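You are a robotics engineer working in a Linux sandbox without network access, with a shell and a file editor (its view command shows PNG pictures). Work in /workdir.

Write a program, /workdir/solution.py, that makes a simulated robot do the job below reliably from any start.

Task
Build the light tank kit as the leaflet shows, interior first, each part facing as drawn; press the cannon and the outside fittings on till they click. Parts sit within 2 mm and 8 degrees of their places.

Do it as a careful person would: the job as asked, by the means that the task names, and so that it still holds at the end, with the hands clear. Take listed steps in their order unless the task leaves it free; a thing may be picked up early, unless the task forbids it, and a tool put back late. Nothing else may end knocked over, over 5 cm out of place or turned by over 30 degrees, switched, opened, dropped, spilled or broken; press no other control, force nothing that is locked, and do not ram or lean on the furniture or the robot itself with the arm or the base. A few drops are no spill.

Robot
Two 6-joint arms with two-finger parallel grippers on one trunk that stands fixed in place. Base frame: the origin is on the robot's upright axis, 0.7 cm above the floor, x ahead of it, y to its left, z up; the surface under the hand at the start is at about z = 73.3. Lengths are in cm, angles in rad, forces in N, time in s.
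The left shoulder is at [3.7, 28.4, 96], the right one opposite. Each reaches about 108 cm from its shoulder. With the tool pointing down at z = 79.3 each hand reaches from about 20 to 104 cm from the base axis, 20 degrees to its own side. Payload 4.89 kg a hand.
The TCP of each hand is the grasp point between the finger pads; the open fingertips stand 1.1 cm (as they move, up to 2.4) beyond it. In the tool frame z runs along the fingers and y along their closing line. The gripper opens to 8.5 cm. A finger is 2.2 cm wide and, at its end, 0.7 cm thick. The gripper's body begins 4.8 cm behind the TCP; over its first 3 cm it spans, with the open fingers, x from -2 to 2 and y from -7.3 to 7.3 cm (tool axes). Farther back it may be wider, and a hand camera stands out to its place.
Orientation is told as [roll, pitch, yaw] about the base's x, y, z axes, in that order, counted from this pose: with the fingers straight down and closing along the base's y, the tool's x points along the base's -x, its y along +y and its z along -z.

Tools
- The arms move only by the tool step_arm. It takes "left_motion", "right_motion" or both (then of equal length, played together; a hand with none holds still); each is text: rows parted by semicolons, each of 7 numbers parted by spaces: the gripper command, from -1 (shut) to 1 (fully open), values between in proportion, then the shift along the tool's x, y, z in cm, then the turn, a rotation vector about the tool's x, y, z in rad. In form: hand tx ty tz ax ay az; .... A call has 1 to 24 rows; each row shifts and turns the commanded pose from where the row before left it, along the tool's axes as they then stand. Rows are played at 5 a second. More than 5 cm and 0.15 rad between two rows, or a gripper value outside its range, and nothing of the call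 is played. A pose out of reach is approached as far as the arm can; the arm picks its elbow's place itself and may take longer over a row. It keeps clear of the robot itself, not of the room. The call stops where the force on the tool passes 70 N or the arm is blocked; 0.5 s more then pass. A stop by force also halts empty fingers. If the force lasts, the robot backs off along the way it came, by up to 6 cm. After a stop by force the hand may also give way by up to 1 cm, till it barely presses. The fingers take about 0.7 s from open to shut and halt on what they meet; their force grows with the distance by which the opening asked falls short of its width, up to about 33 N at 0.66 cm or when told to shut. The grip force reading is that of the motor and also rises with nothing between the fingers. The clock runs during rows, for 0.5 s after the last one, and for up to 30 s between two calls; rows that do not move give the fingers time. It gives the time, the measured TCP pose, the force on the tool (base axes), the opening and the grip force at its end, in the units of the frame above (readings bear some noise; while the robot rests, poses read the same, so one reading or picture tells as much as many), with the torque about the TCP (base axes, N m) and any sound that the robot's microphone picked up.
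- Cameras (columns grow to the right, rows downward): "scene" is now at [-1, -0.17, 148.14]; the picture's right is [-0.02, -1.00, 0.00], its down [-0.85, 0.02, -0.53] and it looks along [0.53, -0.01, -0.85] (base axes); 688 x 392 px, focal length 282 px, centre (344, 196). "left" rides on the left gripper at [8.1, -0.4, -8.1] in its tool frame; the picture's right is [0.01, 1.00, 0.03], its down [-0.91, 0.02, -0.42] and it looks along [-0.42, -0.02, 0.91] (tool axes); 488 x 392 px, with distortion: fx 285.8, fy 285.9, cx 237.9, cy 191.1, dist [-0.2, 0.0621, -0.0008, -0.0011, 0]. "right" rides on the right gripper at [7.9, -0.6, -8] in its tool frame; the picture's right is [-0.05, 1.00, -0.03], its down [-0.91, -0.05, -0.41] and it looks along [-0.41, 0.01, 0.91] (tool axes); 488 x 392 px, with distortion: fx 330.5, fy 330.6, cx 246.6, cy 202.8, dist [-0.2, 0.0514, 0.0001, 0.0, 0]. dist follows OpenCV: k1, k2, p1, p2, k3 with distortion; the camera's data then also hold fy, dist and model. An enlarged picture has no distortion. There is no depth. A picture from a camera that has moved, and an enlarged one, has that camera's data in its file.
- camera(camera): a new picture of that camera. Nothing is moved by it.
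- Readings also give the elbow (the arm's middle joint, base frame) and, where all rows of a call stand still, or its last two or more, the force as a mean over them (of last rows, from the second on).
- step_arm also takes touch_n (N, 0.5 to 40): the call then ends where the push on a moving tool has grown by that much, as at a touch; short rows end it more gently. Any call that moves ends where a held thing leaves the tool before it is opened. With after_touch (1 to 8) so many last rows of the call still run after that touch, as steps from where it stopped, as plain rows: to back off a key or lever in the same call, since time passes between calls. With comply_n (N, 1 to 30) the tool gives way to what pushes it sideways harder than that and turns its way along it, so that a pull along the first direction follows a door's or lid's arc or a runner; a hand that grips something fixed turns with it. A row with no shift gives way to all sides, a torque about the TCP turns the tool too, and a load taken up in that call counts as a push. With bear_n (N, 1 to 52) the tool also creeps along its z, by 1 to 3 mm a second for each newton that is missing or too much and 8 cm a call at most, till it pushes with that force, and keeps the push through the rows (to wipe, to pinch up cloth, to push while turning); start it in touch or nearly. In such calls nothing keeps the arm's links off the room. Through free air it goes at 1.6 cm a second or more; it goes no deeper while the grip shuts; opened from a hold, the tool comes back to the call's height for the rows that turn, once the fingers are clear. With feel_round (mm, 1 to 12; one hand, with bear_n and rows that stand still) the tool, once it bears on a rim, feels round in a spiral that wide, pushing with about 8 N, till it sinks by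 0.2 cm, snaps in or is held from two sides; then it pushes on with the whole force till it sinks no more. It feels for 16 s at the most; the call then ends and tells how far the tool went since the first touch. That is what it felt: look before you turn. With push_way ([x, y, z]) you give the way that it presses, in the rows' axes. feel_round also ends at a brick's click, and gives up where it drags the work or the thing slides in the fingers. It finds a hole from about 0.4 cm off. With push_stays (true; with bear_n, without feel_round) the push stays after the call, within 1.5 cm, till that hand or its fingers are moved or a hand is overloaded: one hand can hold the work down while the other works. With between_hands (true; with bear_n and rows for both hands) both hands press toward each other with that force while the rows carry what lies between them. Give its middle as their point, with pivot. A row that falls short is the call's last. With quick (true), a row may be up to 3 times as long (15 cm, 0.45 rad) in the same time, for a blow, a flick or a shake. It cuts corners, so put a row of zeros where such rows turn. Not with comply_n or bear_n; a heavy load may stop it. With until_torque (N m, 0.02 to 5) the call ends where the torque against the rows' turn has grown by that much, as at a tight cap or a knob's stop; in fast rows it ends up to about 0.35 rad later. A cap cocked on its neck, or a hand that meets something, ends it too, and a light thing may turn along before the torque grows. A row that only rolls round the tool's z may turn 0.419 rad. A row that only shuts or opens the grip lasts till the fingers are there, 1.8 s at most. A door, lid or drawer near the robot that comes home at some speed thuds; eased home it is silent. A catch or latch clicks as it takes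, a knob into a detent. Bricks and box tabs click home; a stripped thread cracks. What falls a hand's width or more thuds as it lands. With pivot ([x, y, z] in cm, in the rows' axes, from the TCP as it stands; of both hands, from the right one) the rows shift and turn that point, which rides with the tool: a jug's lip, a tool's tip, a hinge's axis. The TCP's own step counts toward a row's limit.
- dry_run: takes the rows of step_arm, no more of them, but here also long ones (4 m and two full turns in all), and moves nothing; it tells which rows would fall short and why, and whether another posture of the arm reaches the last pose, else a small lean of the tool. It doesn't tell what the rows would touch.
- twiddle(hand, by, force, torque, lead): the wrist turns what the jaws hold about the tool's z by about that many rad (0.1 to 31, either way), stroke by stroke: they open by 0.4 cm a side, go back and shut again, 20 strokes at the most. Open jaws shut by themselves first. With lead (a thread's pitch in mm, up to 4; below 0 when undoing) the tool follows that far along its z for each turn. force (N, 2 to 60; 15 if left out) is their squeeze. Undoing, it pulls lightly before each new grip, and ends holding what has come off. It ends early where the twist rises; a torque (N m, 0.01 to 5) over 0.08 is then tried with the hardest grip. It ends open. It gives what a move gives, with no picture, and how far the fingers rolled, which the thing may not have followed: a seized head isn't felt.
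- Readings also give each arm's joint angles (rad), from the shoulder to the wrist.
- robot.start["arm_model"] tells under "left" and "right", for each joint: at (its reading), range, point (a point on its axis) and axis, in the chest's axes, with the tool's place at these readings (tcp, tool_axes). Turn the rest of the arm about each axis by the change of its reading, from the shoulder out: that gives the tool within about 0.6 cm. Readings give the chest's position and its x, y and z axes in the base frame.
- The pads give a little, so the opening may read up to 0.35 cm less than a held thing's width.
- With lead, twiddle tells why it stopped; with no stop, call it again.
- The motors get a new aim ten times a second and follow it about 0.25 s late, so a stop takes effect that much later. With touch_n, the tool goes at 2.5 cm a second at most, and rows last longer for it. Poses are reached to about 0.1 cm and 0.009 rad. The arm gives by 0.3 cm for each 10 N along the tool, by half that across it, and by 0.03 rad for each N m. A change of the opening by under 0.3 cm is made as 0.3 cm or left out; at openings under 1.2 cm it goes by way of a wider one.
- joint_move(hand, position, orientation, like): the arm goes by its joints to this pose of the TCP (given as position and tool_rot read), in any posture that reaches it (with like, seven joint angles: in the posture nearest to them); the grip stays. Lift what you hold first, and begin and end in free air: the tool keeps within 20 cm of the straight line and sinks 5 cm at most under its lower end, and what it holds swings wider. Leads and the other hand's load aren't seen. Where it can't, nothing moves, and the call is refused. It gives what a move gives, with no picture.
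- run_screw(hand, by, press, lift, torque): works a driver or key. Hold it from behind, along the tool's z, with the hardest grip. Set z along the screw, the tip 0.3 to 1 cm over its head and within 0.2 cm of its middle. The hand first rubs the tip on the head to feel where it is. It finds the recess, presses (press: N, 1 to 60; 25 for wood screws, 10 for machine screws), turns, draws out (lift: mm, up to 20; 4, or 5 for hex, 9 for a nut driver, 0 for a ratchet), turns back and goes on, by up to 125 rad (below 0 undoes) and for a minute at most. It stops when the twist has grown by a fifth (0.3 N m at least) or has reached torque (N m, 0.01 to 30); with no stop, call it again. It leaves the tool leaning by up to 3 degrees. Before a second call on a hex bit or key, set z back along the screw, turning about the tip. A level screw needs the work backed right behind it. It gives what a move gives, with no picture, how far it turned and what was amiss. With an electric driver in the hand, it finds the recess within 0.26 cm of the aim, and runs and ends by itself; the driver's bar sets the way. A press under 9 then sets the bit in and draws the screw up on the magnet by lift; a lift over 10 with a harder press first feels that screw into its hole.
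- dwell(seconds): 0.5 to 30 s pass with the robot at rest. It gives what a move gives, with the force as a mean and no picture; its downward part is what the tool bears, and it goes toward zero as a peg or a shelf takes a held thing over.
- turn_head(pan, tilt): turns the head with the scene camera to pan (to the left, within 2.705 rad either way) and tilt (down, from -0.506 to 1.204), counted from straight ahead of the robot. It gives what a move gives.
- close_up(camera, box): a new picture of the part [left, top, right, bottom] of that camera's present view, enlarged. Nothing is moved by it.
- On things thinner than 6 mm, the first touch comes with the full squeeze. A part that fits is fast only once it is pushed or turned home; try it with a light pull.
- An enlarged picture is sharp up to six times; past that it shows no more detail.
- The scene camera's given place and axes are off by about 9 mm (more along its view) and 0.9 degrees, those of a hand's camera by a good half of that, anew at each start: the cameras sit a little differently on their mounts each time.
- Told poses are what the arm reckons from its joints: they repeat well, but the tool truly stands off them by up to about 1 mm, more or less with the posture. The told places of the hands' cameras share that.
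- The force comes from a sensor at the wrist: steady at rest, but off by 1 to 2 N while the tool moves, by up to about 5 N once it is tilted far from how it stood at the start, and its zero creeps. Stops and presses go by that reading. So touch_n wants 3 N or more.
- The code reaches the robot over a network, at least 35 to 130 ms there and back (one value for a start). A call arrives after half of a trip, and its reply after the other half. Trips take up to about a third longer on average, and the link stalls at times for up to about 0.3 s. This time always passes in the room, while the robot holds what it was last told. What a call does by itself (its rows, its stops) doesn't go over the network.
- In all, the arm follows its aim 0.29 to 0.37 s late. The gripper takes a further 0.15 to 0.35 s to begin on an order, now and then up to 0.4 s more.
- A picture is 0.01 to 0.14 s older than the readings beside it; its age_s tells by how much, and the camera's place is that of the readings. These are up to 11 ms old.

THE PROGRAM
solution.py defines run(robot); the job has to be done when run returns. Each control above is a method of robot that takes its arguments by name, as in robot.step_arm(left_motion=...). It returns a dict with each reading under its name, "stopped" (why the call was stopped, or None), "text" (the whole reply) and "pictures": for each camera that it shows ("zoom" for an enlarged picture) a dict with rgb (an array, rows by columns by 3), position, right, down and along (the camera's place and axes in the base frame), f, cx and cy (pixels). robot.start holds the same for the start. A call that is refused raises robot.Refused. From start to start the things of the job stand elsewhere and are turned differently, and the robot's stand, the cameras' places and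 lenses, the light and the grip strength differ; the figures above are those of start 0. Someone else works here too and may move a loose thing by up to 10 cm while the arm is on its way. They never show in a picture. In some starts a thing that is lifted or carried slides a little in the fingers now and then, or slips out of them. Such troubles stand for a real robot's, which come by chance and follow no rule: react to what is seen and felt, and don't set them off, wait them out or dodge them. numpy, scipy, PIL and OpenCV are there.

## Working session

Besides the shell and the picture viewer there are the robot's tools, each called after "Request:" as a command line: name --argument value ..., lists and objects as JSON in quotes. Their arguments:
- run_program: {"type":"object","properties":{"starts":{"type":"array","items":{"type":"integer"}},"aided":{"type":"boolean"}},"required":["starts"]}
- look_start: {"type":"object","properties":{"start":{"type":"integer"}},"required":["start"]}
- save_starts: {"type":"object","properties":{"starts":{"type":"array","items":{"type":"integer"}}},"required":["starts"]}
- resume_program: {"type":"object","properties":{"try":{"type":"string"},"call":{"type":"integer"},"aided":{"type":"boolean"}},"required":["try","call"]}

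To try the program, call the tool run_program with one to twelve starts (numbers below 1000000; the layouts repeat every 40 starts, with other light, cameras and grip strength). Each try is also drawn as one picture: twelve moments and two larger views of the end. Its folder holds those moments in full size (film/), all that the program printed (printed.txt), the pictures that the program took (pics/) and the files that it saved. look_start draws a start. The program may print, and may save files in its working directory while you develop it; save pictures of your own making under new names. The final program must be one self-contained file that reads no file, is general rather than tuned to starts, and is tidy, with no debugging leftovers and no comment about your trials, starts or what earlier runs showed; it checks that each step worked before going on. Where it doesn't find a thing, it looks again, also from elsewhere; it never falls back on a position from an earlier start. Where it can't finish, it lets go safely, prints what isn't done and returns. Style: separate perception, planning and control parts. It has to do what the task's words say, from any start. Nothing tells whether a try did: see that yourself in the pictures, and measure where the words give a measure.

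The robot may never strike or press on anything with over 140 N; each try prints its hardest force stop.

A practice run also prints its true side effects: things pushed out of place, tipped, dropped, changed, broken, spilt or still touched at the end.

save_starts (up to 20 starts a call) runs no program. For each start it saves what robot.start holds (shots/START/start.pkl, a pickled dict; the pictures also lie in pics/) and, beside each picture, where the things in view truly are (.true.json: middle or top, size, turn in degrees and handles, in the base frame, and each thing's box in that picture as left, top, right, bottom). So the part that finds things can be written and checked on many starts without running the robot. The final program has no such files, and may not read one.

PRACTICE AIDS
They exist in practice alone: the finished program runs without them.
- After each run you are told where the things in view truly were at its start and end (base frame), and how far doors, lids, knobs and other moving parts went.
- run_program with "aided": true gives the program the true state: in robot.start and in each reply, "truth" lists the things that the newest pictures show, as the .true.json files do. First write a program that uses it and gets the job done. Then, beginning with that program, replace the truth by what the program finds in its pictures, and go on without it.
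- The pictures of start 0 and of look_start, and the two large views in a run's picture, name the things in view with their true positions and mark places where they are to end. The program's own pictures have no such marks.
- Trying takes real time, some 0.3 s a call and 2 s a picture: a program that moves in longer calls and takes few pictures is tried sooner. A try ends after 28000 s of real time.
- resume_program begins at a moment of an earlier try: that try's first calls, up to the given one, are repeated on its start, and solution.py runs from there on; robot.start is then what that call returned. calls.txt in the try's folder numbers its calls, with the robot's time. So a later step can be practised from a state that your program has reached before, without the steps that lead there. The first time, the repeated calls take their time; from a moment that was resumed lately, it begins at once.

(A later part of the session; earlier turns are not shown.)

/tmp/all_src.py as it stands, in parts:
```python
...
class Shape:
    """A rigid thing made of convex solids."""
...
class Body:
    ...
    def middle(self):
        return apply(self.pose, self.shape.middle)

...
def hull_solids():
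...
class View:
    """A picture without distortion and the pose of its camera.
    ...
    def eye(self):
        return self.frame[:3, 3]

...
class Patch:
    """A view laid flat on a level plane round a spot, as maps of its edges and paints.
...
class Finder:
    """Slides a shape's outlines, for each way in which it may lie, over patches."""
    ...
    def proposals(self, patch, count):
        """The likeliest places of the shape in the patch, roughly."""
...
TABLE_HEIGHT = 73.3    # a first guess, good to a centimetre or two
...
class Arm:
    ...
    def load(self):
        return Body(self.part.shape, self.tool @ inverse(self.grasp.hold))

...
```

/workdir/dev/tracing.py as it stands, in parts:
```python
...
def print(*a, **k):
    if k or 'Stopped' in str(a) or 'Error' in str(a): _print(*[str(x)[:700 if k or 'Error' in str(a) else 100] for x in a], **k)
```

Request:
run_program --starts '[162,168,174,180,186,192,198]'

```text
start 162: the program ran to its end; ended at 1545 s after 694 calls; force stops 0; side effects: none; picture: runs/042_start162/film.png
truly, at the start (base frame, cm): tank lower hull middle [72.4, -1.9, 78.2], turned -107.0 degrees; model gearbox middle [76.9, 28.0, 77.4], turned -106.0 degrees; model seat middle [59.1, -8.9, 77.6], turned -63.0 degrees; shell bin middle [72.4, -37.2, 77.5], turned -99.0 degrees; model engine middle [80.0, -17.0, 77.5], turned -52.0 degrees; model radiator middle [80.4, 34.6, 77.5], turned -10.0 degrees; model fuel cell middle [87.9, -40.7, 75.7], turned -63.0 degrees; tank nose deck middle [55.8, -39.0, 76.8], turned 93.0 degrees; tank turret deck middle [72.9, -46.3, 76.1], turned 70.0 degrees; tank grille deck middle [68.4, 31.4, 76.7], turned 117.0 degrees; tank exhaust deck middle [69.7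, 22.6, 77.0], turned -67.0 degrees; tank turret middle [56.5, -26.0, 77.4], turned -89.0 degrees; model cannon middle [58.5, 20.5, 76.6], turned 97.0 degrees; tank cupola middle [58.1, 36.2, 76.6], turned 38.0 degrees; model searchlight middle [65.6, -26.8, 76.4], turned -48.0 degrees; round tank hatch middle [78.0, 15.6, 76.4], turned 112.0 degrees
truly, at the end (base frame, cm): tank lower hull middle [72.4, -2.0, 78.2], turned -107.0 degrees; model gearbox middle [69.9, -10.0, 79.0], turned 72.0 degrees; model seat middle [70.8, -6.9, 79.2], turned -108.0 degrees; shell bin middle [72.1, -3.1, 79.1], turned -108.0 degrees; model engine middle [73.6, 1.8, 79.1], turned 72.0 degrees; model radiator middle [74.7, 5.2, 79.1], turned -107.0 degrees; model fuel cell middle [75.3, 7.1, 79.0], turned 73.0 degrees; tank nose deck middle [70.1, -9.6, 81.3], turned -107.0 degrees; tank turret deck middle [71.8, -4.0, 81.3], turned -108.0 degrees; tank grille deck middle [73.5, 1.4, 81.0], turned -107.0 degrees; tank exhaust deck middle [75.1, 6.4, 81.4], turned -108.0 degrees; tank turret middle [71.5, -5.0, 83.6], turned -108.0 degrees; model cannon middle [69.5, -11.3, 83.4], turned -108.0 degrees; tank cupola middle [73.1, -3.2, 85.4], turned 28.0 degrees; model searchlight middle [69.9, -4.6, 85.7], turned -108.0 degrees; round tank hatch middle [72.7, -10.9, 82.6], turned 111.0 degrees
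gearbox: it has moved
fuel cell: it has slipped from the fingers
turret deck: it has slipped from the fingers

start 168: the program ran to its end; ended at 1232 s after 576 calls; force stops 0; side effects: none; picture: runs/042_start168/film.png
truly, at the start (base frame, cm): tank lower hull middle [67.3, -24.5, 77.0], turned -87.0 degrees; model gearbox middle [80.1, 2.4, 76.2], turned 85.0 degrees; model seat middle [53.7, -21.0, 76.3], turned 54.0 degrees; shell bin middle [74.5, -45.9, 76.3], turned -116.0 degrees; model engine middle [68.7, -72.0, 75.4], turned -115.0 degrees; model radiator middle [68.1, -43.6, 76.2], turned -105.0 degrees; model fuel cell middle [78.3, 9.4, 76.2], turned -15.0 degrees; tank nose deck middle [52.2, -65.7, 75.2], turned -98.0 degrees; tank turret deck middle [69.6, -3.5, 75.6], turned -95.0 degrees; tank grille deck middle [66.5, -51.5, 75.3], turned 85.0 degrees; tank exhaust deck middle [70.0, 5.6, 75.7], turned -95.0 degrees; tank turret middle [53.3, -48.5, 76.1], turned 11.0 degrees; model cannon middle [57.9, -4.2, 75.3], turned 93.0 degrees; tank cupola middle [52.8, -36.2, 75.2], turned 128.0 degrees; model searchlight middle [59.0, -42.0, 75.1], turned -58.0 degrees; round tank hatch middle [55.2, 2.2, 75.1], turned -82.0 degrees
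truly, at the end (base frame, cm): tank lower hull middle [67.3, -24.5, 77.0], turned -87.0 degrees; model gearbox middle [67.9, -33.3, 77.8], turned -87.0 degrees; model seat middle [67.6, -29.9, 78.0], turned -87.0 degrees; shell bin middle [67.4, -25.7, 77.9], turned 93.0 degrees; model radiator middle [66.8, -16.5, 77.9], turned -86.0 degrees; model fuel cell middle [66.7, -14.4, 77.8], turned -87.0 degrees; tank nose deck middle [67.8, -32.9, 80.3], turned -86.0 degrees; tank turret deck middle [67.5, -26.7, 80.3], turned -87.0 degrees; tank grille deck middle [67.1, -20.8, 79.9], turned -87.0 degrees; tank exhaust deck middle [66.8, -15.2, 80.3], turned -87.0 degrees; tank turret middle [67.6, -27.8, 82.6], turned -87.0 degrees; model cannon middle [68.0, -34.9, 82.5], turned -87.0 degrees; tank cupola middle [68.4, -25.5, 84.6], turned 139.0 degrees; model searchlight middle [65.8, -28.1, 84.8], turned -86.0 degrees; round tank hatch middle [70.9, -33.2, 81.6], turned -114.0 degrees; model locker middle [73.6, -26.3, 79.9], turned -87.0 degrees
gearbox: it has moved

start 174: the program ran to its end; ended at 1209 s after 535 calls; force stops 0; side effects: none; picture: runs/042_start174/film.png
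truly, at the start (base frame, cm): tank lower hull middle [77.5, -1.6, 78.0], turned -82.0 degrees; model gearbox middle [83.7, 25.4, 77.2], turned -24.0 degrees; model seat middle [84.7, 39.1, 76.5], turned 120.0 degrees; shell bin middle [72.6, -48.2, 76.5], turned -47.0 degrees; model engine middle [86.3, -25.9, 77.3], turned 35.0 degrees; model radiator middle [84.1, 33.8, 77.3], turned 152.0 degrees; model fuel cell middle [64.6, -5.5, 77.2], turned 16.0 degrees; tank nose deck middle [75.9, -32.9, 76.7], turned -107.0 degrees; tank turret deck middle [76.0, -24.5, 76.7], turned 87.0 degrees; tank grille deck middle [74.2, 20.3, 76.4], turned 91.0 degrees; tank exhaust deck middle [74.0, 29.7, 76.8], turned 100.0 degrees; tank turret middle [61.8, -36.5, 77.2], turned -83.0 degrees; model cannon middle [65.8, 20.8, 76.4], turned -93.0 degrees; tank cupola middle [60.7, 32.5, 76.3], turned 151.0 degrees; model searchlight middle [87.2, 14.8, 76.2], turned 109.0 degrees; round tank hatch middle [87.2, -34.1, 76.2], turned 41.0 degrees
truly, at the end (base frame, cm): tank lower hull middle [77.6, -1.6, 78.0], turned -81.0 degrees; model gearbox middle [78.9, -9.8, 78.8], turned -81.0 degrees; model seat middle [78.4, -6.7, 79.0], turned -81.0 degrees; model radiator middle [76.4, 5.8, 78.9], turned 99.0 degrees; model fuel cell middle [76.1, 7.8, 78.8], turned 99.0 degrees; tank nose deck middle [78.8, -9.4, 81.1], turned -81.0 degrees; tank turret deck middle [77.9, -3.7, 81.1], turned -81.0 degrees; tank grille deck middle [77.0, 1.8, 80.8], turned -81.0 degrees; tank exhaust deck middle [76.2, 7.1, 81.2], turned -81.0 degrees; tank turret middle [78.1, -4.7, 83.3], turned -81.0 degrees; model cannon middle [79.2, -11.3, 83.2], turned -81.0 degrees; tank cupola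 middle [78.7, -2.5, 85.2], turned 144.0 degrees; model searchlight middle [76.5, -5.2, 85.4], turned -80.0 degrees; round tank hatch middle [81.7, -9.5, 82.3], turned 66.0 degrees; model locker middle [72.2, -4.5, 80.7], turned -81.0 degrees; model fuel drum middle [70.6, 5.6, 81.2], turned 98.0 degrees

start 180: the program ran to its end; ended at 1141 s after 533 calls; force stops 0; side effects: none; picture: runs/042_start180/film.png
truly, at the start (base frame, cm): tank lower hull middle [44.4, -4.5, 76.6], turned -98.0 degrees; model gearbox middle [54.4, 21.1, 75.9], turned 86.0 degrees; model seat middle [24.7, -8.3, 75.1], turned -3.0 degrees; shell bin middle [45.3, -49.0, 75.5], turned 58.0 degrees; model engine middle [52.8, -31.7, 75.9], turned -177.0 degrees; model radiator middle [56.2, 29.3, 75.9], turned 1.0 degrees; model fuel cell middle [35.0, -9.2, 75.9], turned 169.0 degrees; tank nose deck middle [30.7, -52.4, 74.5], turned -89.0 degrees; tank turret deck middle [42.2, -30.2, 75.4], turned 34.0 degrees; tank grille deck middle [46.9, 16.3, 75.1], turned 90.0 degrees; tank exhaust deck middle [46.7, 23.6, 75.5], turned 84.0 degrees; tank turret middle [28.4, -29.1, 75.8], turned -64.0 degrees; model cannon middle [37.2, 15.4, 75.1], turned 65.0 degrees; tank cupola middle [60.3, 30.5, 75.0], turned 11.0 degrees; model searchlight middle [53.0, -52.3, 74.0], turned -151.0 degrees; round tank hatch middle [28.6, 1.6, 74.9], turned -173.0 degrees
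truly, at the end (base frame, cm): tank lower hull middle [44.4, -4.5, 76.6], turned -98.0 degrees; model gearbox middle [43.3, -12.5, 77.4], turned 82.0 degrees; model radiator middle [45.4, 2.7, 77.5], turned -98.0 degrees; tank nose deck middle [43.3, -12.1, 79.6], turned -98.0 degrees; tank turret deck middle [44.1, -6.5, 79.6], turned -98.0 degrees; tank grille deck middle [44.9, -1.1, 79.3], turned -98.0 degrees; tank exhaust deck middle [45.6, 3.9, 79.7], turned -98.0 degrees; tank turret middle [44.0, -7.4, 81.8], turned -99.0 degrees; model cannon middle [43.0, -13.9, 81.7], turned -99.0 degrees; tank cupola middle [45.2, -5.5, 83.6], turned -8.0 degrees; model searchlight middle [42.4, -7.4, 83.8], turned -98.0 degrees; round tank hatch middle [46.0, -13.0, 80.8], turned 133.0 degrees; model locker middle [49.6, -7.3, 79.3], turned -98.0 degrees; model fuel drum middle [51.0, 2.7, 79.7], turned 81.0 degrees; model locker middle [38.6, -5.7, 79.3], turned -98.0 degrees; model fuel drum middle [40.0, 4.2, 79.7], turned 82.0 degrees

start 186: the program ran to its end; ended at 25 s after 27 calls; force stops 0; side effects: none; picture: runs/042_start186/film.png
truly, at the start (base frame, cm): tank lower hull middle [41.2, -4.5, 77.9], turned -88.0 degrees; model gearbox middle [50.0, 25.0, 77.0], turned 114.0 degrees; model seat middle [51.1, 10.7, 77.2], turned 100.0 degrees; shell bin middle [48.6, -48.6, 76.3], turned -5.0 degrees; model engine middle [36.5, -32.9, 77.1], turned -7.0 degrees; model radiator middle [47.8, 29.5, 77.1], turned -68.0 degrees; model fuel cell middle [40.4, -22.1, 77.0], turned -149.0 degrees; tank nose deck middle [33.7, -50.5, 75.6], turned -50.0 degrees; tank turret deck middle [53.2, -37.4, 76.1], turned -96.0 degrees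; tank grille deck middle [40.3, 18.9, 76.2], turned -89.0 degrees; tank exhaust deck middle [38.4, 27.7, 76.6], turned 85.0 degrees; tank turret middle [29.1, -27.2, 77.0], turned 90.0 degrees; model cannon middle [29.8, 14.4, 76.2], turned 99.0 degrees; tank cupola middle [24.3, 12.8, 76.1], turned -179.0 degrees; model searchlight middle [44.3, -44.0, 75.1], turned -118.0 degrees; round tank hatch middle [42.6, 13.4, 75.9], turned -137.0 degrees
truly, at the end (base frame, cm): tank lower hull middle [41.2, -4.5, 77.9], turned -88.0 degrees; model gearbox middle [50.0, 25.0, 77.0], turned 114.0 degrees; model seat middle [51.1, 10.7, 77.2], turned 100.0 degrees; shell bin middle [48.6, -48.6, 76.3], turned -5.0 degrees; model engine middle [36.5, -32.9, 77.1], turned -7.0 degrees; model radiator middle [47.8, 29.5, 77.1], turned -68.0 degrees; model fuel cell middle [40.4, -22.1, 77.0], turned -149.0 degrees; tank nose deck middle [33.7, -50.5, 75.6], turned -50.0 degrees; tank turret deck middle [53.2, -37.4, 76.1], turned -96.0 degrees; tank grille deck middle [40.3, 18.9, 76.2], turned -89.0 degrees; tank exhaust deck middle [38.4, 27.7, 76.6], turned 85.0 degrees; tank turret middle [29.1, -27.2, 77.0], turned 90.0 degrees; model cannon middle [29.8, 14.4, 76.2], turned 99.0 degrees; tank cupola middle [24.3, 12.8, 76.1], turned -179.0 degrees; model searchlight middle [44.3, -44.0, 75.1], turned -118.0 degrees; round tank hatch middle [42.6, 13.4, 75.9], turned -137.0 degrees
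hull: the hull is nowhere to be seen
hull: the hull is nowhere to be seen
hull: the hull is nowhere to be seen
Stopped: the hull could not be measured. Parts not built in: all.

start 192: the program ran to its end; ended at 1228 s after 547 calls; force stops 0; side effects: none; picture: runs/042_start192/film.png
truly, at the start (base frame, cm): tank lower hull middle [49.5, -6.9, 78.1], turned -110.0 degrees; model gearbox middle [62.2, 20.4, 77.3], turned 17.0 degrees; model seat middle [34.4, -13.7, 77.4], turned 126.0 degrees; shell bin middle [43.2, -53.5, 76.5], turned -103.0 degrees; model engine middle [57.7, -25.9, 77.3], turned 127.0 degrees; model radiator middle [60.5, 25.1, 77.3], turned 102.0 degrees; model fuel cell middle [29.1, -28.9, 76.9], turned -73.0 degrees; tank nose deck middle [32.7, -47.4, 76.4], turned -114.0 degrees; tank turret deck middle [50.9, 24.8, 76.8], turned 71.0 degrees; tank grille deck middle [47.3, -28.1, 76.4], turned -98.0 degrees; tank exhaust deck middle [51.8, 16.2, 76.8], turned -91.0 degrees; tank turret middle [56.1, -44.7, 77.2], turned -161.0 degrees; model cannon middle [43.2, 13.2, 76.4], turned 94.0 degrees; tank cupola middle [44.6, 33.2, 76.0], turned -118.0 degrees; model searchlight middle [59.5, 10.0, 76.2], turned -16.0 degrees; round tank hatch middle [49.0, -37.3, 76.2], turned 42.0 degrees
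truly, at the end (base frame, cm): tank lower hull middle [49.6, -6.9, 78.1], turned -110.0 degrees; model gearbox middle [46.5, -15.2, 79.0], turned -110.0 degrees; model radiator middle [52.3, 0.5, 79.0], turned 69.0 degrees; tank nose deck middle [46.7, -14.8, 81.3], turned -110.0 degrees; tank turret deck middle [48.8, -9.0, 81.3], turned -110.0 degrees; tank grille deck middle [50.8, -3.5, 81.0], turned -110.0 degrees; tank exhaust deck middle [52.8, 1.7, 81.4], turned -111.0 degrees; tank turret middle [48.5, -10.1, 83.7], turned -110.0 degrees; model cannon middle [46.1, -16.7, 83.5], turned -110.0 degrees; tank cupola middle [50.1, -8.3, 85.6], turned 159.0 degrees; model searchlight middle [46.8, -9.7, 85.9], turned -111.0 degrees; round tank hatch middle [49.4, -16.3, 82.7], turned 36.0 degrees; model locker middle [54.5, -11.1, 80.9], turned -111.0 degrees; model fuel drum middle [58.2, -0.9, 81.4], turned -110.0 degrees; model locker middle [43.1, -6.9, 80.9], turned -110.0 degrees; model fuel drum middle [46.9, 3.3, 81.4], turned 70.0 degrees

start 198: the program ran to its end; ended at 1077 s after 503 calls; force stops 0; side effects: none; picture: runs/042_start198/film.png
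truly, at the start (base frame, cm): tank lower hull middle [70.2, 3.9, 76.7], turned -89.0 degrees; model gearbox middle [77.6, 30.8, 75.8], turned 79.0 degrees; model seat middle [52.0, 24.7, 76.0], turned 148.0 degrees; shell bin middle [62.0, -45.8, 75.1], turned -40.0 degrees; model engine middle [60.1, -37.8, 75.7], turned 39.0 degrees; model radiator middle [53.8, 4.5, 75.9], turned 103.0 degrees; model fuel cell middle [74.5, 36.7, 75.8], turned -41.0 degrees; tank nose deck middle [67.0, 24.7, 75.3], turned -88.0 degrees; tank turret deck middle [69.2, -19.9, 75.3], turned 94.0 degrees; tank grille deck middle [68.2, -30.2, 75.0], turned -126.0 degrees; tank exhaust deck middle [59.8, -22.2, 75.4], turned 3.0 degrees; tank turret middle [69.2, 32.2, 75.8], turned -5.0 degrees; model cannon middle [58.7, 20.1, 75.0], turned 101.0 degrees; tank cupola middle [59.1, 7.4, 74.9], turned -135.0 degrees; model searchlight middle [79.6, -41.1, 74.3], turned 46.0 degrees; round tank hatch middle [53.3, 19.8, 74.7], turned -171.0 degrees
truly, at the end (base frame, cm): tank lower hull middle [70.2, 3.9, 76.7], turned -89.0 degrees; model gearbox middle [70.4, -4.9, 77.5], turned -89.0 degrees; model seat middle [70.3, -1.6, 77.6], turned -89.0 degrees; model radiator middle [70.1, 11.8, 77.5], turned 91.0 degrees; model fuel cell middle [70.1, 13.8, 77.5], turned -89.0 degrees; tank nose deck middle [70.3, -4.5, 79.9], turned -89.0 degrees; tank turret deck middle [70.2, 1.7, 79.9], turned -89.0 degrees; tank grille deck middle [70.2, 7.5, 79.6], turned -89.0 degrees; tank exhaust deck middle [70.0, 13.1, 80.0], turned -89.0 degrees; tank turret middle [70.3, 0.6, 82.2], turned -90.0 degrees; model cannon middle [70.3, -6.4, 82.1], turned -89.0 degrees; tank cupola middle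 [71.2, 2.8, 84.2], turned -134.0 degrees; model searchlight middle [68.5, 0.4, 84.4], turned -90.0 degrees; round tank hatch middle [73.4, -4.9, 81.2], turned 158.0 degrees; model locker middle [64.2, 1.6, 79.5], turned -89.0 degrees; model fuel drum middle [76.1, 12.6, 79.9], turned -89.0 degrees
```

```bash
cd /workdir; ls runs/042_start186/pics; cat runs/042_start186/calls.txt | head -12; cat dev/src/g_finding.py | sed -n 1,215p
```

```text
000_left.json
000_left.png
000_right.json
000_right.png
000_scene.json
000_scene.png
003_scene.json
003_scene.png
005_scene.json
005_scene.png
007_scene.json
007_scene.png
009_scene.json
009_scene.png
012_scene.json
012_scene.png
014_scene.json
014_scene.png
016_scene.json
016_scene.png
018_scene.json
018_scene.png
021_scene.json
021_scene.png
023_scene.json
023_scene.png
025_scene.json
025_scene.png
027_scene.json
027_scene.png
1 1.3 s step_arm
2 2.6 s step_arm
3 2.7 s camera
4 4.1 s turn_head
5 4.2 s camera
6 5.8 s turn_head
7 5.9 s camera
8 7.8 s turn_head
9 7.9 s camera
10 9.4 s step_arm
11 10.7 s step_arm
12 10.8 s camera
# ======================================================================================
# Perception: finding things by their outlines and paints
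# ======================================================================================

FAINTEST = (-np.inf, -0.62, -np.inf)    # blues below this tint are not told apart


def tints(rgb):
    red, green, blue = np.moveaxis(np.log(np.asarray(rgb) + 8.0), -1, 0)
    return np.stack([red - green, blue - green, green], -1)


def paint_likeness(view, colours, expected, upness=None):
    """How well colours fit the expected paints (0 to 1); upness is the z of their faces' normals."""
    shade = 0.45 if upness is None else np.clip(1 - upness, 0, 1.2)[:, None]
    spread = np.array([0.1, 0.13, 0.65 if upness is None else 0.5]) * (1.6 if view.green is None else 1)
    green = tints([100, 103, 68]) if view.green is None else view.green
    seen = tints(colours) - green - shade * np.array([0.05, -0.08, -0.75])
    off = np.maximum(seen, FAINTEST) - np.maximum(expected, FAINTEST)
    vividness = np.linalg.norm(np.subtract(expected, PAINTS['grey'])[..., :2], axis=-1, keepdims=True)
    return 1 / (1 + (np.square(off / spread / np.maximum(2.6 * vividness, 1)).sum(-1) / 3) ** 2)


def surface_samples(body, view, others=(), count=16):
    """Colours, paints and upness at a grid of places where the view shows the body."""
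    corners = np.clip(view.project(body.points), 0, view.size - 1)
    pixels = grid(*np.linspace(corners.min(0), corners.max(0), count).T).reshape(-1, 2)
    rays = view.rays(pixels)
    depth, solid, normal = body.cast(view.eye, rays)
    keep = solid >= 0
    keep[keep] = ~view.hidden(view.eye + rays[keep] * depth[keep, None], others)
    paints = np.array(body.shape.paints)[solid[keep]]
    return sample(view.tones, pixels[None])[0, keep], paints, normal[keep] @ body.pose[2, :3]


def paint_share(body, views, others=()):
    """The share of the body's visible surface that has the right colour in the views."""
    likenesses = []
    for view in views:
        colours, paints, upness = surface_samples(body, view, others)
        expected = np.reshape([PAINTS[paint] for paint in paints], (-1, 3))
        likenesses.extend(paint_likeness(view, colours, expected, upness))
    return sum(likenesses) / (len(likenesses) + 2)


def green_of(body, views):
    """The tint of the body's green top faces in the views."""
    samples = [surface_samples(body, view, count=40) for view in views]
    return tints(np.median(np.vstack([colours[(paints == 'green') & (upness > 0.7)]
                                      for colours, paints, upness in samples]), axis=0))


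Sighting = namedtuple('Sighting', 'likeness body')
NOTHING = Sighting(0.0, None)


def sighting(body, views, others=(), gap=4):
    return Sighting(edge_share(body, views, others, gap) * paint_share(body, views, others), body)


def best(sightings):
    return max(sightings, key=lambda seen: seen.likeness, default=NOTHING)


def preferring(usual, unusual):
    """The usual one of two sightings, unless the other is plainly better."""
    return unusual if unusual.likeness > 1.12 * usual.likeness + 0.05 else usual


DIRECTIONS = 8    # in which edges are told apart


def edge_maps(picture):
    """For each direction across an edge, how surely a picture has such an edge near each pixel."""
    by_x, by_y = (cv2.Sobel(np.sqrt(picture + 8), -1, k, 1 - k, scale=1 / 8) for k in (0, 1))
    xx, yy, xy = (by_x * by_x).sum(2), (by_y * by_y).sum(2), (by_x * by_y).sum(2)
    rise = np.sqrt(np.hypot(xx - yy, 2 * xy))
    sharp = np.maximum(rise - 0.6 * cv2.blur(rise, (7, 7)) - np.median(rise), 0)
    strength, doubled = sharp / (sharp + 0.08), np.arctan2(2 * xy, xx - yy)
    for direction in np.arange(DIRECTIONS) * np.pi / DIRECTIONS:
        edges = strength * np.maximum(np.cos(doubled - np.float32(2 * direction)), 0) ** 2
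        yield cv2.GaussianBlur(cv2.dilate(edges, np.ones((3, 3))), (0, 0), 1.0)


def paint_channels(shape):
    """For each of a shape's solids, which map tells of its paint; the edges' maps come first."""
    return np.array([DIRECTIONS + list(PAINTS).index(paint) for paint in shape.paints])


class Patch:
    """A view laid flat on a level plane round a spot, as maps of its edges and paints.

    The patch's x points away from the camera; extent is how far from the spot it is searched.
    """

    MARGIN, FINE = 25, 3

    def __init__(self, view, spot, extent, step):
        self.view, self.step = view, step
        self.frame = pose(turn(Z * heading(spot - view.eye)), spot)
        self.eye = apply(inverse(self.frame), view.eye)
        self.half = np.ceil(np.divide(extent, step)).astype(int)
        self.places = apply(self.frame, grid(*(np.arange(-n, n + 1) * step for n in self.half)) @ [X, Y])
        self.open = np.ones(self.places.shape[:2], bool)
        counts = (2 * (self.half + self.MARGIN) + 1) * self.FINE
        flat = grid(*((np.arange(n) - n // 2) * step / self.FINE for n in counts))
        pixels = view.project(spot + flat @ self.frame[:3, :2].T)
        picture, inside = sample(view.tones, pixels), view.shows(pixels)
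        coarse = (slice(self.FINE // 2, None, self.FINE),) * 2
        maps = [(edges * inside)[coarse] for edges in edge_maps(picture)]
        maps += [paint_likeness(view, picture[coarse], tint) * inside[coarse] for tint in PAINTS.values()]
        self.windows = np.lib.stride_tricks.sliding_window_view(
            (255 * np.array(maps)).astype(np.uint8), 2 * self.half + 1, axis=(1, 2))

    def narrow(self, table, things):
        """Leaves those places open for the search that are on the table and show none of the things."""
        self.open &= table.is_near(self.places, np.array([0, 0, 20]))
        beyond = 2 * self.places[self.open] - self.view.eye
        self.open[self.open] = ~self.view.hidden(beyond, things)


class Finder:
    """Slides a shape's outlines, for each way in which it may lie, over patches."""

    def __init__(self, shape, rests, symmetry, step):
        count = int(np.ceil(max(3.5 * shape.radius / step, 20) / 2) * 2)
        headings = [turn(Z * 2 * np.pi * k / count) for k in range(count)]
        self.shape, self.step, self.stencils = shape, step, {}
        self.turns = [(rest, spin @ rotation) for rest, rotation in enumerate(rests)
                      for spin in headings[:count // symmetry if abs(rotation[2, 2]) > 0.99 else count]]

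    def _stencil(self, rotation, eye):
        """Where, in a patch's maps, its edges and its paints are when its middle is at the spot."""
        def flat(points):
            return (eye + (points - eye) * eye[2] / (eye[2] - points[:, 2:]))[:, :2]

        def cells(channels, places):
            return (channels, *np.clip(np.round(places.T / self.step).astype(int) + Patch.MARGIN, 0, 2 * Patch.MARGIN))

        body = Body(self.shape, pose(rotation, -rotation @ self.shape.middle))
        points, tangents, plain = self.shape.outline(apply(inverse(body.pose), eye), self.step, 0.6 * self.step)
        chosen = np.diff(np.floor(np.cumsum(plain ** 2)), prepend=0) > 0
        points, tangents = apply(body.pose, points[chosen]), tangents[chosen] @ rotation.T
        places = flat(points)
        across = heading((flat(points + 0.01 * tangents) - places).T) + np.pi / 2
        directions = np.round(across * DIRECTIONS / np.pi).astype(int) % DIRECTIONS
        spots = grid(*np.linspace(places.min(0), places.max(0), 10)[1:-1].T).reshape(-1, 2)
        solid = body.cast(eye, unit(spots @ [X, Y] - eye))[1]
        return cells(directions, places), cells(paint_channels(self.shape)[solid[solid >= 0]], spots[solid >= 0])

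    def proposals(self, patch, count):
        """The likeliest places of the shape in the patch, roughly."""
        key = round(6 * patch.eye[0] / patch.eye[2]), round(3 * np.log(patch.eye[2]))
        if key not in self.stencils:
            self.stencils[key] = [self._stencil(rotation, patch.eye) for _, rotation in self.turns]
        found = []
        for (rest, rotation), stencil in zip(self.turns, self.stencils[key]):
            edges, paints = (patch.windows[cells].sum(0, np.float32) / (255 * len(cells[0]) + 1) for cells in stencil)
            scores = edges * paints * patch.open
            place = (np.unravel_index(scores.argmax(), scores.shape) - patch.half) * self.step @ [X, Y]
            found.append((scores.max(), rest, rotation, place))
        chosen = []
        for score, rest, rotation, place in sorted(found, key=lambda item: -item[0]):
            if len(chosen) < count and not any(
                    rest == other[1] and np.trace(rotation @ other[2].T) > 2.5
                    and np.linalg.norm(place - other[3]) < 4 * self.step for other in chosen):
                chosen.append((score, rest, rotation, place))
        return [Sighting(score, Body(self.shape, patch.frame @ pose(rotation, place - rotation @ self.shape.middle)))
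                for score, _, rotation, place in chosen]


PART_STEP = 1 / 3


@lru_cache
def part_finder(shape, symmetry):
    return Finder(shape, resting_turns(shape, symmetry), symmetry, PART_STEP)


def slid_to(body, eye, level):
    """The body moved along the line of sight till its lowest point is at the level."""
    sight = body.middle - eye
    return body.moved(shift(sight * (level - body.bottom) / sight[2]))


def leanings(body, board):
    """The body tipped as it may be with one side on the board and the other on the table."""
    rims = board.shape.planes[0][np.abs(board.shape.planes[0][:, 2]) < 0.5]
    outward = board.pose[:3, :3] @ rims[np.argmax(rims @ inverse(board.pose) @ np.r_[body.middle, 1]), :3]
    slopes = BOARD_THICKNESS / np.ptp(body.points @ outward) / np.array([1.1, 0.7])
    return [body.moved(turned_about(body.middle, np.cross(Z, outward) * slope)) for slope in slopes]


def laid_down(body, view, world, others):
    """The best fit of a body that is slid along the line of sight onto the board or the table."""
    points = slid_to(body, view.eye, world.level - 0.4).points
    levels = set(world.ground(points + 0.5 * unit(points - points.mean(0))))
    tries = [(slid_to(body, view.eye, level), RESTING) for level in levels]
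    if len(levels) > 1:
        tries += [(slid_to(tipped, view.eye, min(levels)), LEANING) for tipped in leanings(body, world.board)]
    return best(part_sighting(fit(start, [view], others, (0.5, 0.3, 0.2, 0.12), slack, 5), [view], others)
                for start, slack in tries)


def stereo_sighting(body, views, world, others, reaches=(0.5, 0.25, 0.1, 0.05)):
    """A body fitted to several views. It is less likely the more it floats or is sunk into something."""
    likeness, body = free = part_sighting(fit(body, views, others, reaches), views, others)
    if likeness > 0.25 and 0.97 < body.pose[2, 2] < 0.9999:
        righted = body.moved(turned_about(body.middle, turn_between(body.pose[:3, 2], Z)))
        righted = fit(righted, views, others, reaches[-3:], LEVEL)
        likeness, body = preferring(part_sighting(righted, views, others), free)
    firm = Body(body.shape.firm, body.pose)
    unfooted = np.clip(0, *(gap(each.skeleton, [world.table, *others], 1.0) for each in (body, firm)))
    for level in (world.level, world.table.pose[2, 3]):
        if abs(level - body.bottom) < 0.3 and firm.bottom - body.bottom < 0.1:
```

View /workdir/runs/042_start186/film.png

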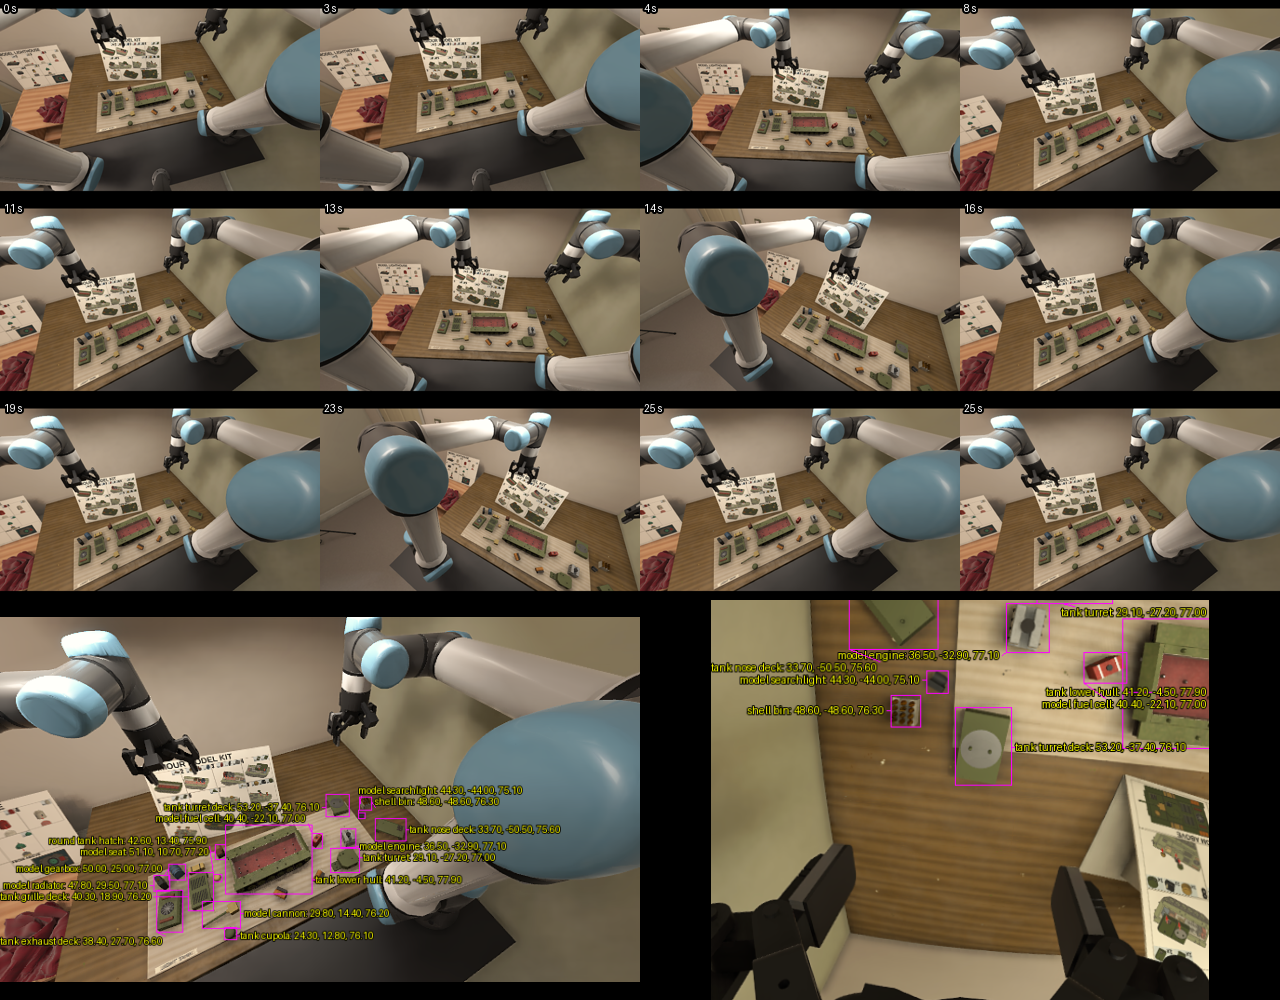

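```bash
cd /workdir/dev && cat lib.py | head -90; ls ../shots | wc -l; ls ../shots | tr '\n' ' '
```

```text
import re,sys
from util import *
def source(*pre): return ''.join(open(f).read() for f in sorted(glob.glob('/workdir/dev/src/*.py')) if not pre or os.path.basename(f)[0] in pre)
open('/tmp/all_src.py','w').write(source())
exec(compile(source(),'/tmp/all_src.py','exec'))
SCALES=np.load('/workdir/dev/scales.npy')*1.004
np.set_printoptions(suppress=True,precision=3,linewidth=170)
def draw(view,bodies,others=(),g=.7,k=1):
    im=np.ascontiguousarray(gam(view.rgb,g))
    if k!=1: im=cv2.resize(im,None,fx=k,fy=k,interpolation=cv2.INTER_CUBIC)
    for b in bodies:
        m=EdgeMatch(b,view,0.06,[o for o in others if o is not b],gap=4)
        for p,f in zip(m.pixels,m.found()):
            cv2.circle(im,tuple(np.round(((p+.5)*k-.5)*16).astype(int)),14,(0,255,0) if f>.5 else (255,0,255),-1,cv2.LINE_AA,4)
    return im
def truepose(t,shape): 
    R=turn(Z*np.radians(t['yaw'])); return pose(R,np.array(t['centre'])-R@shape.middle)
NAMES={'hull':'tank lower hull','gearbox':'model gearbox','seat':'model seat','shell_bin':'shell bin','engine':'model engine','radiator':'model radiator','fuel_cell':'model fuel cell','nose_deck':'tank nose deck','turret_deck':'tank turret deck','grille_deck':'tank grille deck','exhaust_deck':'tank exhaust deck','turret':'tank turret','cannon':'model cannon','cupola':'tank cupola','searchlight':'model searchlight','hatch':'round tank hatch'}
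MOS=(0,1,2,5,8,9,15,17,22,26,27,39)
def mosaic(st):
    L=loadrun(f'008_start{st}')['log']; w=[p for p in L if p['tag']=='wide'][0]; H,W=w['rgb'].shape[:2]
    big=cv2.resize(w['rgb'],None,fx=5,fy=5,interpolation=cv2.INTER_CUBIC); f,cx,cy=w['f']*5,w['cx']*5,w['cy']*5
    ref=big.copy()
    for p in L:
        if p['tag']!='tile': continue
        k=f/p['f']; M=np.array([[k,0,cx-.5-k*(p['cx']-.5)],[0,k,cy-.5-k*(p['cy']-.5)]])
        im=cv2.warpAffine(p['rgb'],M,(5*W,5*H),flags=cv2.INTER_CUBIC,borderMode=cv2.BORDER_REPLICATE); m=cv2.warpAffine(np.ones(p['rgb'].shape[:2],np.uint8),M,(5*W,5*H),flags=cv2.INTER_NEAREST)>0
        big[m]=np.clip(im[m]*(ref[m].mean(0)/im[m].mean(0)),0,255)
    return dict(w,rgb=big,f=f,cx=cx,cy=cy),w,L[0]
TN={'gearbox':'model gearbox','seat':'model seat','shell bin':'shell bin','engine':'model engine','radiator':'model radiator','fuel cell':'model fuel cell','nose deck':'tank nose deck','turret deck':'tank turret deck','grille deck':'tank grille deck','exhaust deck':'tank exhaust deck','turret':'tank turret','cannon':'model cannon','cupola':'tank cupola','searchlight':'model searchlight','hatch':'round tank hatch','crate':'model locker','drum':'model fuel drum'}
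def fakeworld(st):
    d=pickle.load(open('/workdir/dev/worlds.pkl','rb'))[st]; s=SCALES[st]; T=truth(st); rng=np.random.default_rng(st)
    bx=lambda q: Body(Shape([block('rust',*zip(q[0],q[1]))]),q[2])
    W=World(bx(d['t']),bx(d['b']),Body(Shape(leaflet_solids()),d['l']),Body(Shape(hull_solids()).scaled(s),d['h']),parts=kit_parts(s))
    for p in W.parts:
        t=T.get(TN[p.kind.name])
        if t:
            R=turn(Z*np.radians(t['yaw']))@(resting_turns(p.shape,1)[1] if t['tilt']>60 else np.eye(3)); c=np.array(t['centre'])
            b=laid_at(p.shape,R,c)[0]; p.body=b.moved(shift(Z*(W.ground(b.points).max()-c[2])))
        else:
            while True:
                c=apply(W.board.pose,rng.uniform(W.board.shape.low-[2,12,0],W.board.shape.high+[6,0,0])); c[2]=W.level
                b=laid_at(p.shape,turn(Z*rng.uniform(0,7))@resting_turns(p.shape,1)[p.kind.name=='drum'],c)[0]
                if gap(apply(b.pose,b.shape.skeleton),W.things(),2)>1: break
            p.body=b.moved(shift(Z*(W.ground(b.points).max()-c[2])))
    return W
def rec(name):
    d=sorted(glob.glob(f'/workdir/runs/{name}'))[-1]; R=pickle.load(open(d+'/rec.pkl','rb'))
    f=[x for x in sorted(glob.glob(d+'/pics/*.png'),key=lambda x:int(os.path.basename(x).split('_')[0])) if not os.path.basename(x).startswith('000')]
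    assert len(f)==len(R),(len(f),len(R))
    for p,x in zip(R,f): p['file']=x; p['T']={t['name']:t for t in (p['truth'] or [])}
    return {p['n']:p for p in R}
def recview(p):
    s=p['state']; c=p['cam']; A=s['arms']
    bl=arm_bodies(c,*A[c][:2])[:1] if c in A else [TRUNK]+[b for k in A for b in arm_bodies(k,*A[k][:2])]
    return View(dict(p['pic'],rgb=np.array(Image.open(p['file']).convert('RGB'))),s['errors'].get(c),bl,s['greens'].get(c))
def recworld(p):
    d=p['state']; bx=lambda q: Body(Shape([block('rust',*zip(q[0],q[1]))]),q[2])
    W=World(bx(d['t']),bx(d['b']),Body(Shape(leaflet_solids()),d['l']),Body(Shape(hull_solids()).scaled(d['size']),d['h']),parts=kit_parts(d['size']))
    for part,(po,bi) in zip(W.parts,d['parts']):
        if bi: W.build_in(part)
        elif po is not None: part.body=Body(part.shape,po)
    return W
def recpano(R,which=1):
    """which-th panorama of a run, as a View, and its wide picture record"""
    ns=[n for n,p in R.items() if 'panorama' in p['where'] and '_enlarged' not in p['where']]; n=ns[which]; p=R[n]; wide=recview(p); T=[]
    while n+1 in R and 'panorama' in R[n+1]['where'] and n+1 not in ns: n+=1; T.append(recview(R[n]))
    rgb=cv2.resize(wide.rgb,None,fx=6,fy=6); centre=(wide.centre+.5)*6
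    for piece in T:
        factor=wide.focal*6/piece.focal; M=np.column_stack([factor*np.eye(2),centre-.5-factor*piece.centre])
        inside=cv2.warpAffine(np.ones(piece.size[::-1],np.float32),M,rgb.shape[1::-1])>.999
        c=cv2.warpAffine(piece.rgb,M,rgb.shape[1::-1])[inside]; rgb[inside]=c*rgb[inside].mean(0)/c.mean(0)
    return View(dict(p['pic'],rgb=rgb,f=wide.focal*6,cx=centre[0],cy=centre[1]),p['state']['errors'].get('scene'),wide.blockers,wide.green),p,R[n+1]
40
0 1 10 11 12 13 14 15 16 17 18 19 2 20 21 22 23 24 25 26 27 28 29 3 30 31 32 33 34 35 36 37 38 39 4 5 6 7 8 9 
```

```bash
cd /workdir/dev && cat src/f_fitting.py
```

```text
# ======================================================================================
# Perception: fitting shapes to the edges in pictures
# ======================================================================================

def camera_frame(picture):
    """The camera pose that a picture's data tell."""
    u, _, vt = np.linalg.svd(np.column_stack([picture['right'], picture['down'], picture['along']]))
    return pose(u @ vt, picture['position'])


class View:
    """A picture without distortion and the pose of its camera.

    Blockers are bodies of the robot that may stand in the picture; green is the tint that the
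    kit's green has for this camera, if known.
    """

    def __init__(self, picture, mount_error=None, blockers=(), green=None):
        self.told = camera_frame(picture)
        self.frame = self.told if mount_error is None else self.told @ mount_error
        self.focal = picture['f']
        self.centre = np.array([picture['cx'], picture['cy']]) - 0.5
        self.rgb = np.asarray(picture['rgb'], np.float32)
        self.size = np.array(self.rgb.shape[1::-1])
        self.tones = cv2.GaussianBlur(self.rgb, (0, 0), 0.9)
        self.grain = max(np.median(np.linalg.norm(np.diff(self.tones[::4], axis=1), axis=2)), 0.5)
        self.blockers, self.green = list(blockers), green

    @property
    def eye(self):
        return self.frame[:3, 3]

    def project(self, points):
        local = apply(inverse(self.frame), points)
        return local[..., :2] / np.maximum(local[..., 2:], 1e-3) * self.focal + self.centre

    def rays(self, pixels):
        flat = (np.asarray(pixels, float) - self.centre) / self.focal
        return unit(np.concatenate([flat, np.ones_like(flat[..., :1])], -1)) @ self.frame[:3, :3].T

    def shows(self, pixels, margin=2):
        return ((pixels >= margin) & (pixels <= self.size - 1 - margin)).all(-1)

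    def pixels_per_cm(self, point):
        return self.focal / max(apply(inverse(self.frame), point)[2], 1.0)

    def hidden(self, points, others):
        result = np.zeros(len(points), bool)
        for other in (*others, *self.blockers):
            result |= other.hides(self.eye, points)
        return result


def sample(image, pixels):
    """The image's values at a (rows, columns, 2) array of places."""
    return cv2.remap(image, pixels.astype(np.float32), None, cv2.INTER_LINEAR,
                     borderMode=cv2.BORDER_REPLICATE)


class EdgeMatch:
    """The picture's edges that run beside a body's edges, within some reach (cm).

    For each of the body's edge points it holds a few offsets (pixels) with their strengths,
    and the gradient of the offset by the point's place.
    """

    CHOICES = 5

    def __init__(self, body, view, reach, others=(), gap=6):
        self.scale = view.pixels_per_cm(body.middle)
        eye = apply(inverse(body.pose), view.eye)
        points, tangents, plain = body.shape.outline(
            eye, gap / self.scale, 1.5 / self.scale, lambda p: view.shows(view.project(apply(body.pose, p)), 4))
        points, tangents = apply(body.pose, points), tangents @ body.pose[:3, :3].T
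        keep = ~view.hidden(points, others)
        self.points, self.plain = points[keep], plain[keep]
        self.pixels = view.project(self.points)
        along = unit(view.project(self.points + 0.01 * tangents[keep]) - self.pixels)
        self.normals = along[:, ::-1] * [1, -1]
        local = apply(inverse(view.frame), self.points)
        depthwise = -(self.normals * local[:, :2]).sum(1) / local[:, 2]
        self.gradients = (np.column_stack([self.normals, depthwise]) * view.focal
                          / local[:, 2:]) @ view.frame[:3, :3].T
        self.reach = max(reach * self.scale, 3.0)
        self.offsets = self.strengths = np.zeros((0, self.CHOICES))
        if len(self.points):
            self._scan(view, along)

    def _scan(self, view, along):
        steps = np.arange(-np.ceil(self.reach) - 2, np.ceil(self.reach) + 3)
        line = self.pixels[:, None] + steps[:, None] * self.normals[:, None]
        before, middle, after = (sample(view.tones, line + k * along[:, None]) for k in (-2, 0, 2))
        mean = (before + middle + after) / 3
        rise = np.linalg.norm(mean[:, 2:] - mean[:, :-2], axis=2) / 2
        drift = np.linalg.norm(after - before, axis=2)[:, 2:-2] / 4
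        left, peak, right = rise[:, :-2], rise[:, 1:-1], rise[:, 2:]
        clear = np.maximum(peak - 1.5 * drift - view.grain, 0)
        strength = clear / (clear + 2 * view.grain) * ((peak > left) & (peak >= right))
        offset = steps[2:-2] + 0.5 * (right - left) / np.maximum(2 * peak - left - right, 1e-6)
        best = np.argsort(-strength * (2 * self.reach - np.abs(steps[2:-2])), axis=1)[:, :self.CHOICES]
        self.strengths = np.take_along_axis(strength, best, 1)
        self.offsets = np.take_along_axis(np.where(strength > 0, offset, 0), best, 1)

    def motion_slopes(self, pivot):
        """How the edge points move across their edges as the body turns about a pivot and shifts."""
        return np.hstack([np.cross(self.points - pivot, self.gradients), self.gradients])

    def found(self, within=0.025):
        """For each edge point, how surely the picture has an edge there (0 to 1)."""
        width = max(within * self.scale, 1.0)
        near = np.exp(-0.5 * (self.offsets / width) ** 2)
        return (np.minimum(self.strengths * 2.5, 1) * near).max(1, initial=0)


def solve_edges(matches, slopes, stiffness, rest):
    """The step of the parameters that lays the edges on the picture's.

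    Each point is drawn to the nearby edges through a window that narrows; springs of the
    given stiffness draw the step toward rest.
    """
    slopes = np.vstack(slopes)
    offsets = np.vstack([m.offsets for m in matches])
    strengths = np.vstack([m.strengths for m in matches])
    plain = np.concatenate([m.plain for m in matches])
    reach = np.concatenate([np.full(len(m.plain), m.reach) for m in matches])
    step = np.zeros(slopes.shape[1])
    for share in (0.5, 0.5, 0.4, 0.3, 0.25, 0.2, 0.2):
        window = np.maximum(share * reach, 0.9)
        weights = strengths * np.exp(-0.5 * ((offsets - (slopes @ step)[:, None]) / window[:, None]) ** 2)
        total = weights.sum(1) + 1e-9
        aims = (weights * offsets).sum(1) / total
        weighted = slopes.T * (plain * total / (total + 0.15) / window ** 2)
        step = np.linalg.solve(weighted @ slopes + stiffness, weighted @ aims + stiffness @ rest)
    return step


FREE = np.array([0.2, 0.2, 0.3, 1.0, 1.0, 0.5])
LEVEL = np.array([0.001, 0.001, 0.3, 1.0, 1.0, 0.5])
RESTING = np.array([0.02, 0.02, 0.3, 1.0, 1.0, 0.01])
LEANING = np.array([0.2, 0.2, 0.3, 1.0, 1.0, 0.01])
STANDING = np.array([0.002, 0.002, 0.03, 0.1, 0.1, 0.002])
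LOOSE = np.array([0.01, 0.01, 0.3, 5.0, 5.0, 5.0])
HELD = np.array([0.002, 0.002, 0.01, 0.1, 0.1, 0.002])
SLIDING = np.array([0.002, 0.002, 0.01, 0.01, 0.1, 0.5])
FLAT = np.array([0.001, 0.001, 0.3, 3.0, 3.0, 0.01])


def fit(body, views, others=(), reaches=(0.5, 0.25, 0.1, 0.05), slack=FREE, gap=6, axes=np.eye(3)):
    """The body moved onto its edges in the views; slack tells how freely it turns and shifts on the axes."""
    axes = np.kron(np.eye(2), axes)
    first, stiffness = body, axes @ np.diag(1 / np.square(slack)) @ axes.T
    for reach in reaches:
        matches = [EdgeMatch(body, view, reach, others, gap) for view in views]
        pivot = body.middle
        rest = np.r_[turn_vector(first.pose @ inverse(body.pose)), first.middle - pivot]
        step = solve_edges(matches, [m.motion_slopes(pivot) for m in matches], stiffness, rest)
        body = body.moved(shift(step[3:]) @ turned_about(pivot, step[:3]))
    return body


def edge_share(body, views, others=(), gap=6):
    """The share of the body's visible edges that the views show."""
    matches = [EdgeMatch(body, view, 0.06, others, gap) for view in views]
    return sum(m.found() @ m.plain for m in matches) / (sum(m.plain.sum() for m in matches) + 3)


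def calibrate(sights):
    """The pose and size of a level body, and each camera's error on its mount.

    Sights are (camera, view, the body as fitted to that view alone), the best first.
    """
    cameras = sorted({camera for camera, _, _ in sights})
    matches = [EdgeMatch(body, view, 0.06) for _, view, body in sights]
    weights = [unit(match.found() * match.plain) / match.scale for match in matches]

    def unpack(values):
        errors = {camera: pose(turn(e[:3]), e[3:]) for camera, e in zip(cameras, values[5:].reshape(-1, 6))}
        return pose(turn(Z * values[3]), values[:3]), values[4], errors

    def misfit(values):
        frame, size, errors = unpack(values)
        terms = [(values[5:].reshape(-1, 2, 3) / [[1.2], [70]]).ravel()]
        for (camera, view, body), match, weight in zip(sights, matches, weights):
            view.frame = view.told @ errors[camera]
            pixels = view.project(apply(frame, size * apply(inverse(body.pose), match.points)))
            offsets = weight * ((pixels - match.pixels) * match.normals).sum(1)
            terms.append(offsets / (1 + offsets @ offsets / 0.1 ** 2) ** 0.25)
        return np.concatenate(terms)

    first = np.r_[sights[0][2].pose[:3, 3], heading(sights[0][2].pose[:3, 0]), 1, np.zeros(6 * len(cameras))]
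    return unpack(least_squares(misfit, first, ftol=1e-4).x)
```

```bash
cd /workdir/dev && cat util.py | head -40; cat ../runs/042_start186/pics/003_scene.json; cat > t70.py <<'EOF'
from lib import *
import json,time
def pic(f):
    d=json.load(open(f[:-4]+'.json')); d['rgb']=np.array(Image.open(f).convert('RGB')); return d
if __name__=='__main__':
  for f in sorted(glob.glob('/workdir/runs/042_start186/pics/*_scene.png'))[1:6]:
    view=View(pic(f)); t=time.time()
    finder = Finder(Shape(hull_solids()), [np.eye(3)], 2, 1.2)
    patches = [Patch(view, np.array([x, 0, TABLE_HEIGHT + 3.2]), (20, 45), finder.step) for x in (45, 80)]
    print(os.path.basename(f),[(round(float(s.likeness),2),s.body.middle.round(0)) for p in patches for s in finder.proposals(p,1)],round(time.time()-t,1))
EOF
python t70.py
```

```text
import pickle, json, numpy as np, cv2, glob, os
from PIL import Image
def truth(i):
    T={}
    for c in ['scene','left','right']:
        for t in json.load(open(f'/workdir/shots/{i}/pics/000_{c}.true.json'))['things']: T[t['name']]=t
    return T
def start(i): return pickle.load(open(f'/workdir/shots/{i}/start.pkl','rb'))
def mont(ims,cols,path=None,labels=None,scale=1):
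    h=max(i.shape[0] for i in ims); w=max(i.shape[1] for i in ims)
    rows=(len(ims)+cols-1)//cols
    M=np.zeros((rows*h,cols*w,3),np.uint8)
    for k,im in enumerate(ims):
        if im.ndim==2: im=np.dstack([im]*3)
        im=np.ascontiguousarray(np.clip(im,0,255).astype(np.uint8))
        if labels: 
            cv2.putText(im,str(labels[k]),(3,14),0,0.45,(0,0,0),3);cv2.putText(im,str(labels[k]),(3,14),0,0.45,(255,255,0),1)
        M[k//cols*h:k//cols*h+im.shape[0],k%cols*w:k%cols*w+im.shape[1]]=im
    if scale!=1: M=cv2.resize(M,None,fx=scale,fy=scale,interpolation=cv2.INTER_AREA if scale<1 else cv2.INTER_CUBIC)
    if path: Image.fromarray(M).save(path)
    return M
def loadrun(name,pk='log.pkl'):
    d=f'/workdir/runs/{name}'; d=d if os.path.isdir(d) else sorted(glob.glob(d+'*'))[-1]
    L=pickle.load(open(d+'/'+pk,'rb'))
    f=[x for x in sorted(glob.glob(d+'/pics/*.png'),key=lambda x:int(os.path.basename(x).split('_')[0])) if not os.path.basename(x).startswith('000')]
    assert len(f)==len(L['log']),(len(f),len(L['log']))
    for p,x in zip(L['log'],f): p['rgb']=np.array(Image.open(x).convert('RGB')); p['file']=x
    return L
def gam(im,g=0.7): return (255*(im/255.)**g).astype(np.uint8)
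{"position": [-1.58, -1.64, 147.75], "right": [-0.2282, -0.9736, 0.0], "down": [-0.8494, 0.1991, -0.4888], "along": [0.4759, -0.1116, -0.8724], "f": 248.3, "cx": 344.0, "cy": 196.0, "age_s": 0.025}003_scene.png [(0.22, array([43., -5., 76.])), (0.21, array([ 92., -18.,  76.]))] 0.2
005_scene.png [(0.24, array([55., -2., 76.])), (0.22, array([98., 24., 76.]))] 0.2
007_scene.png [(0.22, array([54., -2., 76.])), (0.21, array([95., 16., 76.]))] 0.2
009_scene.png [(0.22, array([54., -5., 76.])), (0.21, array([98., 25., 76.]))] 0.2
012_scene.png [(0.22, array([54., -5., 76.])), (0.21, array([98., 25., 76.]))] 0.2
```

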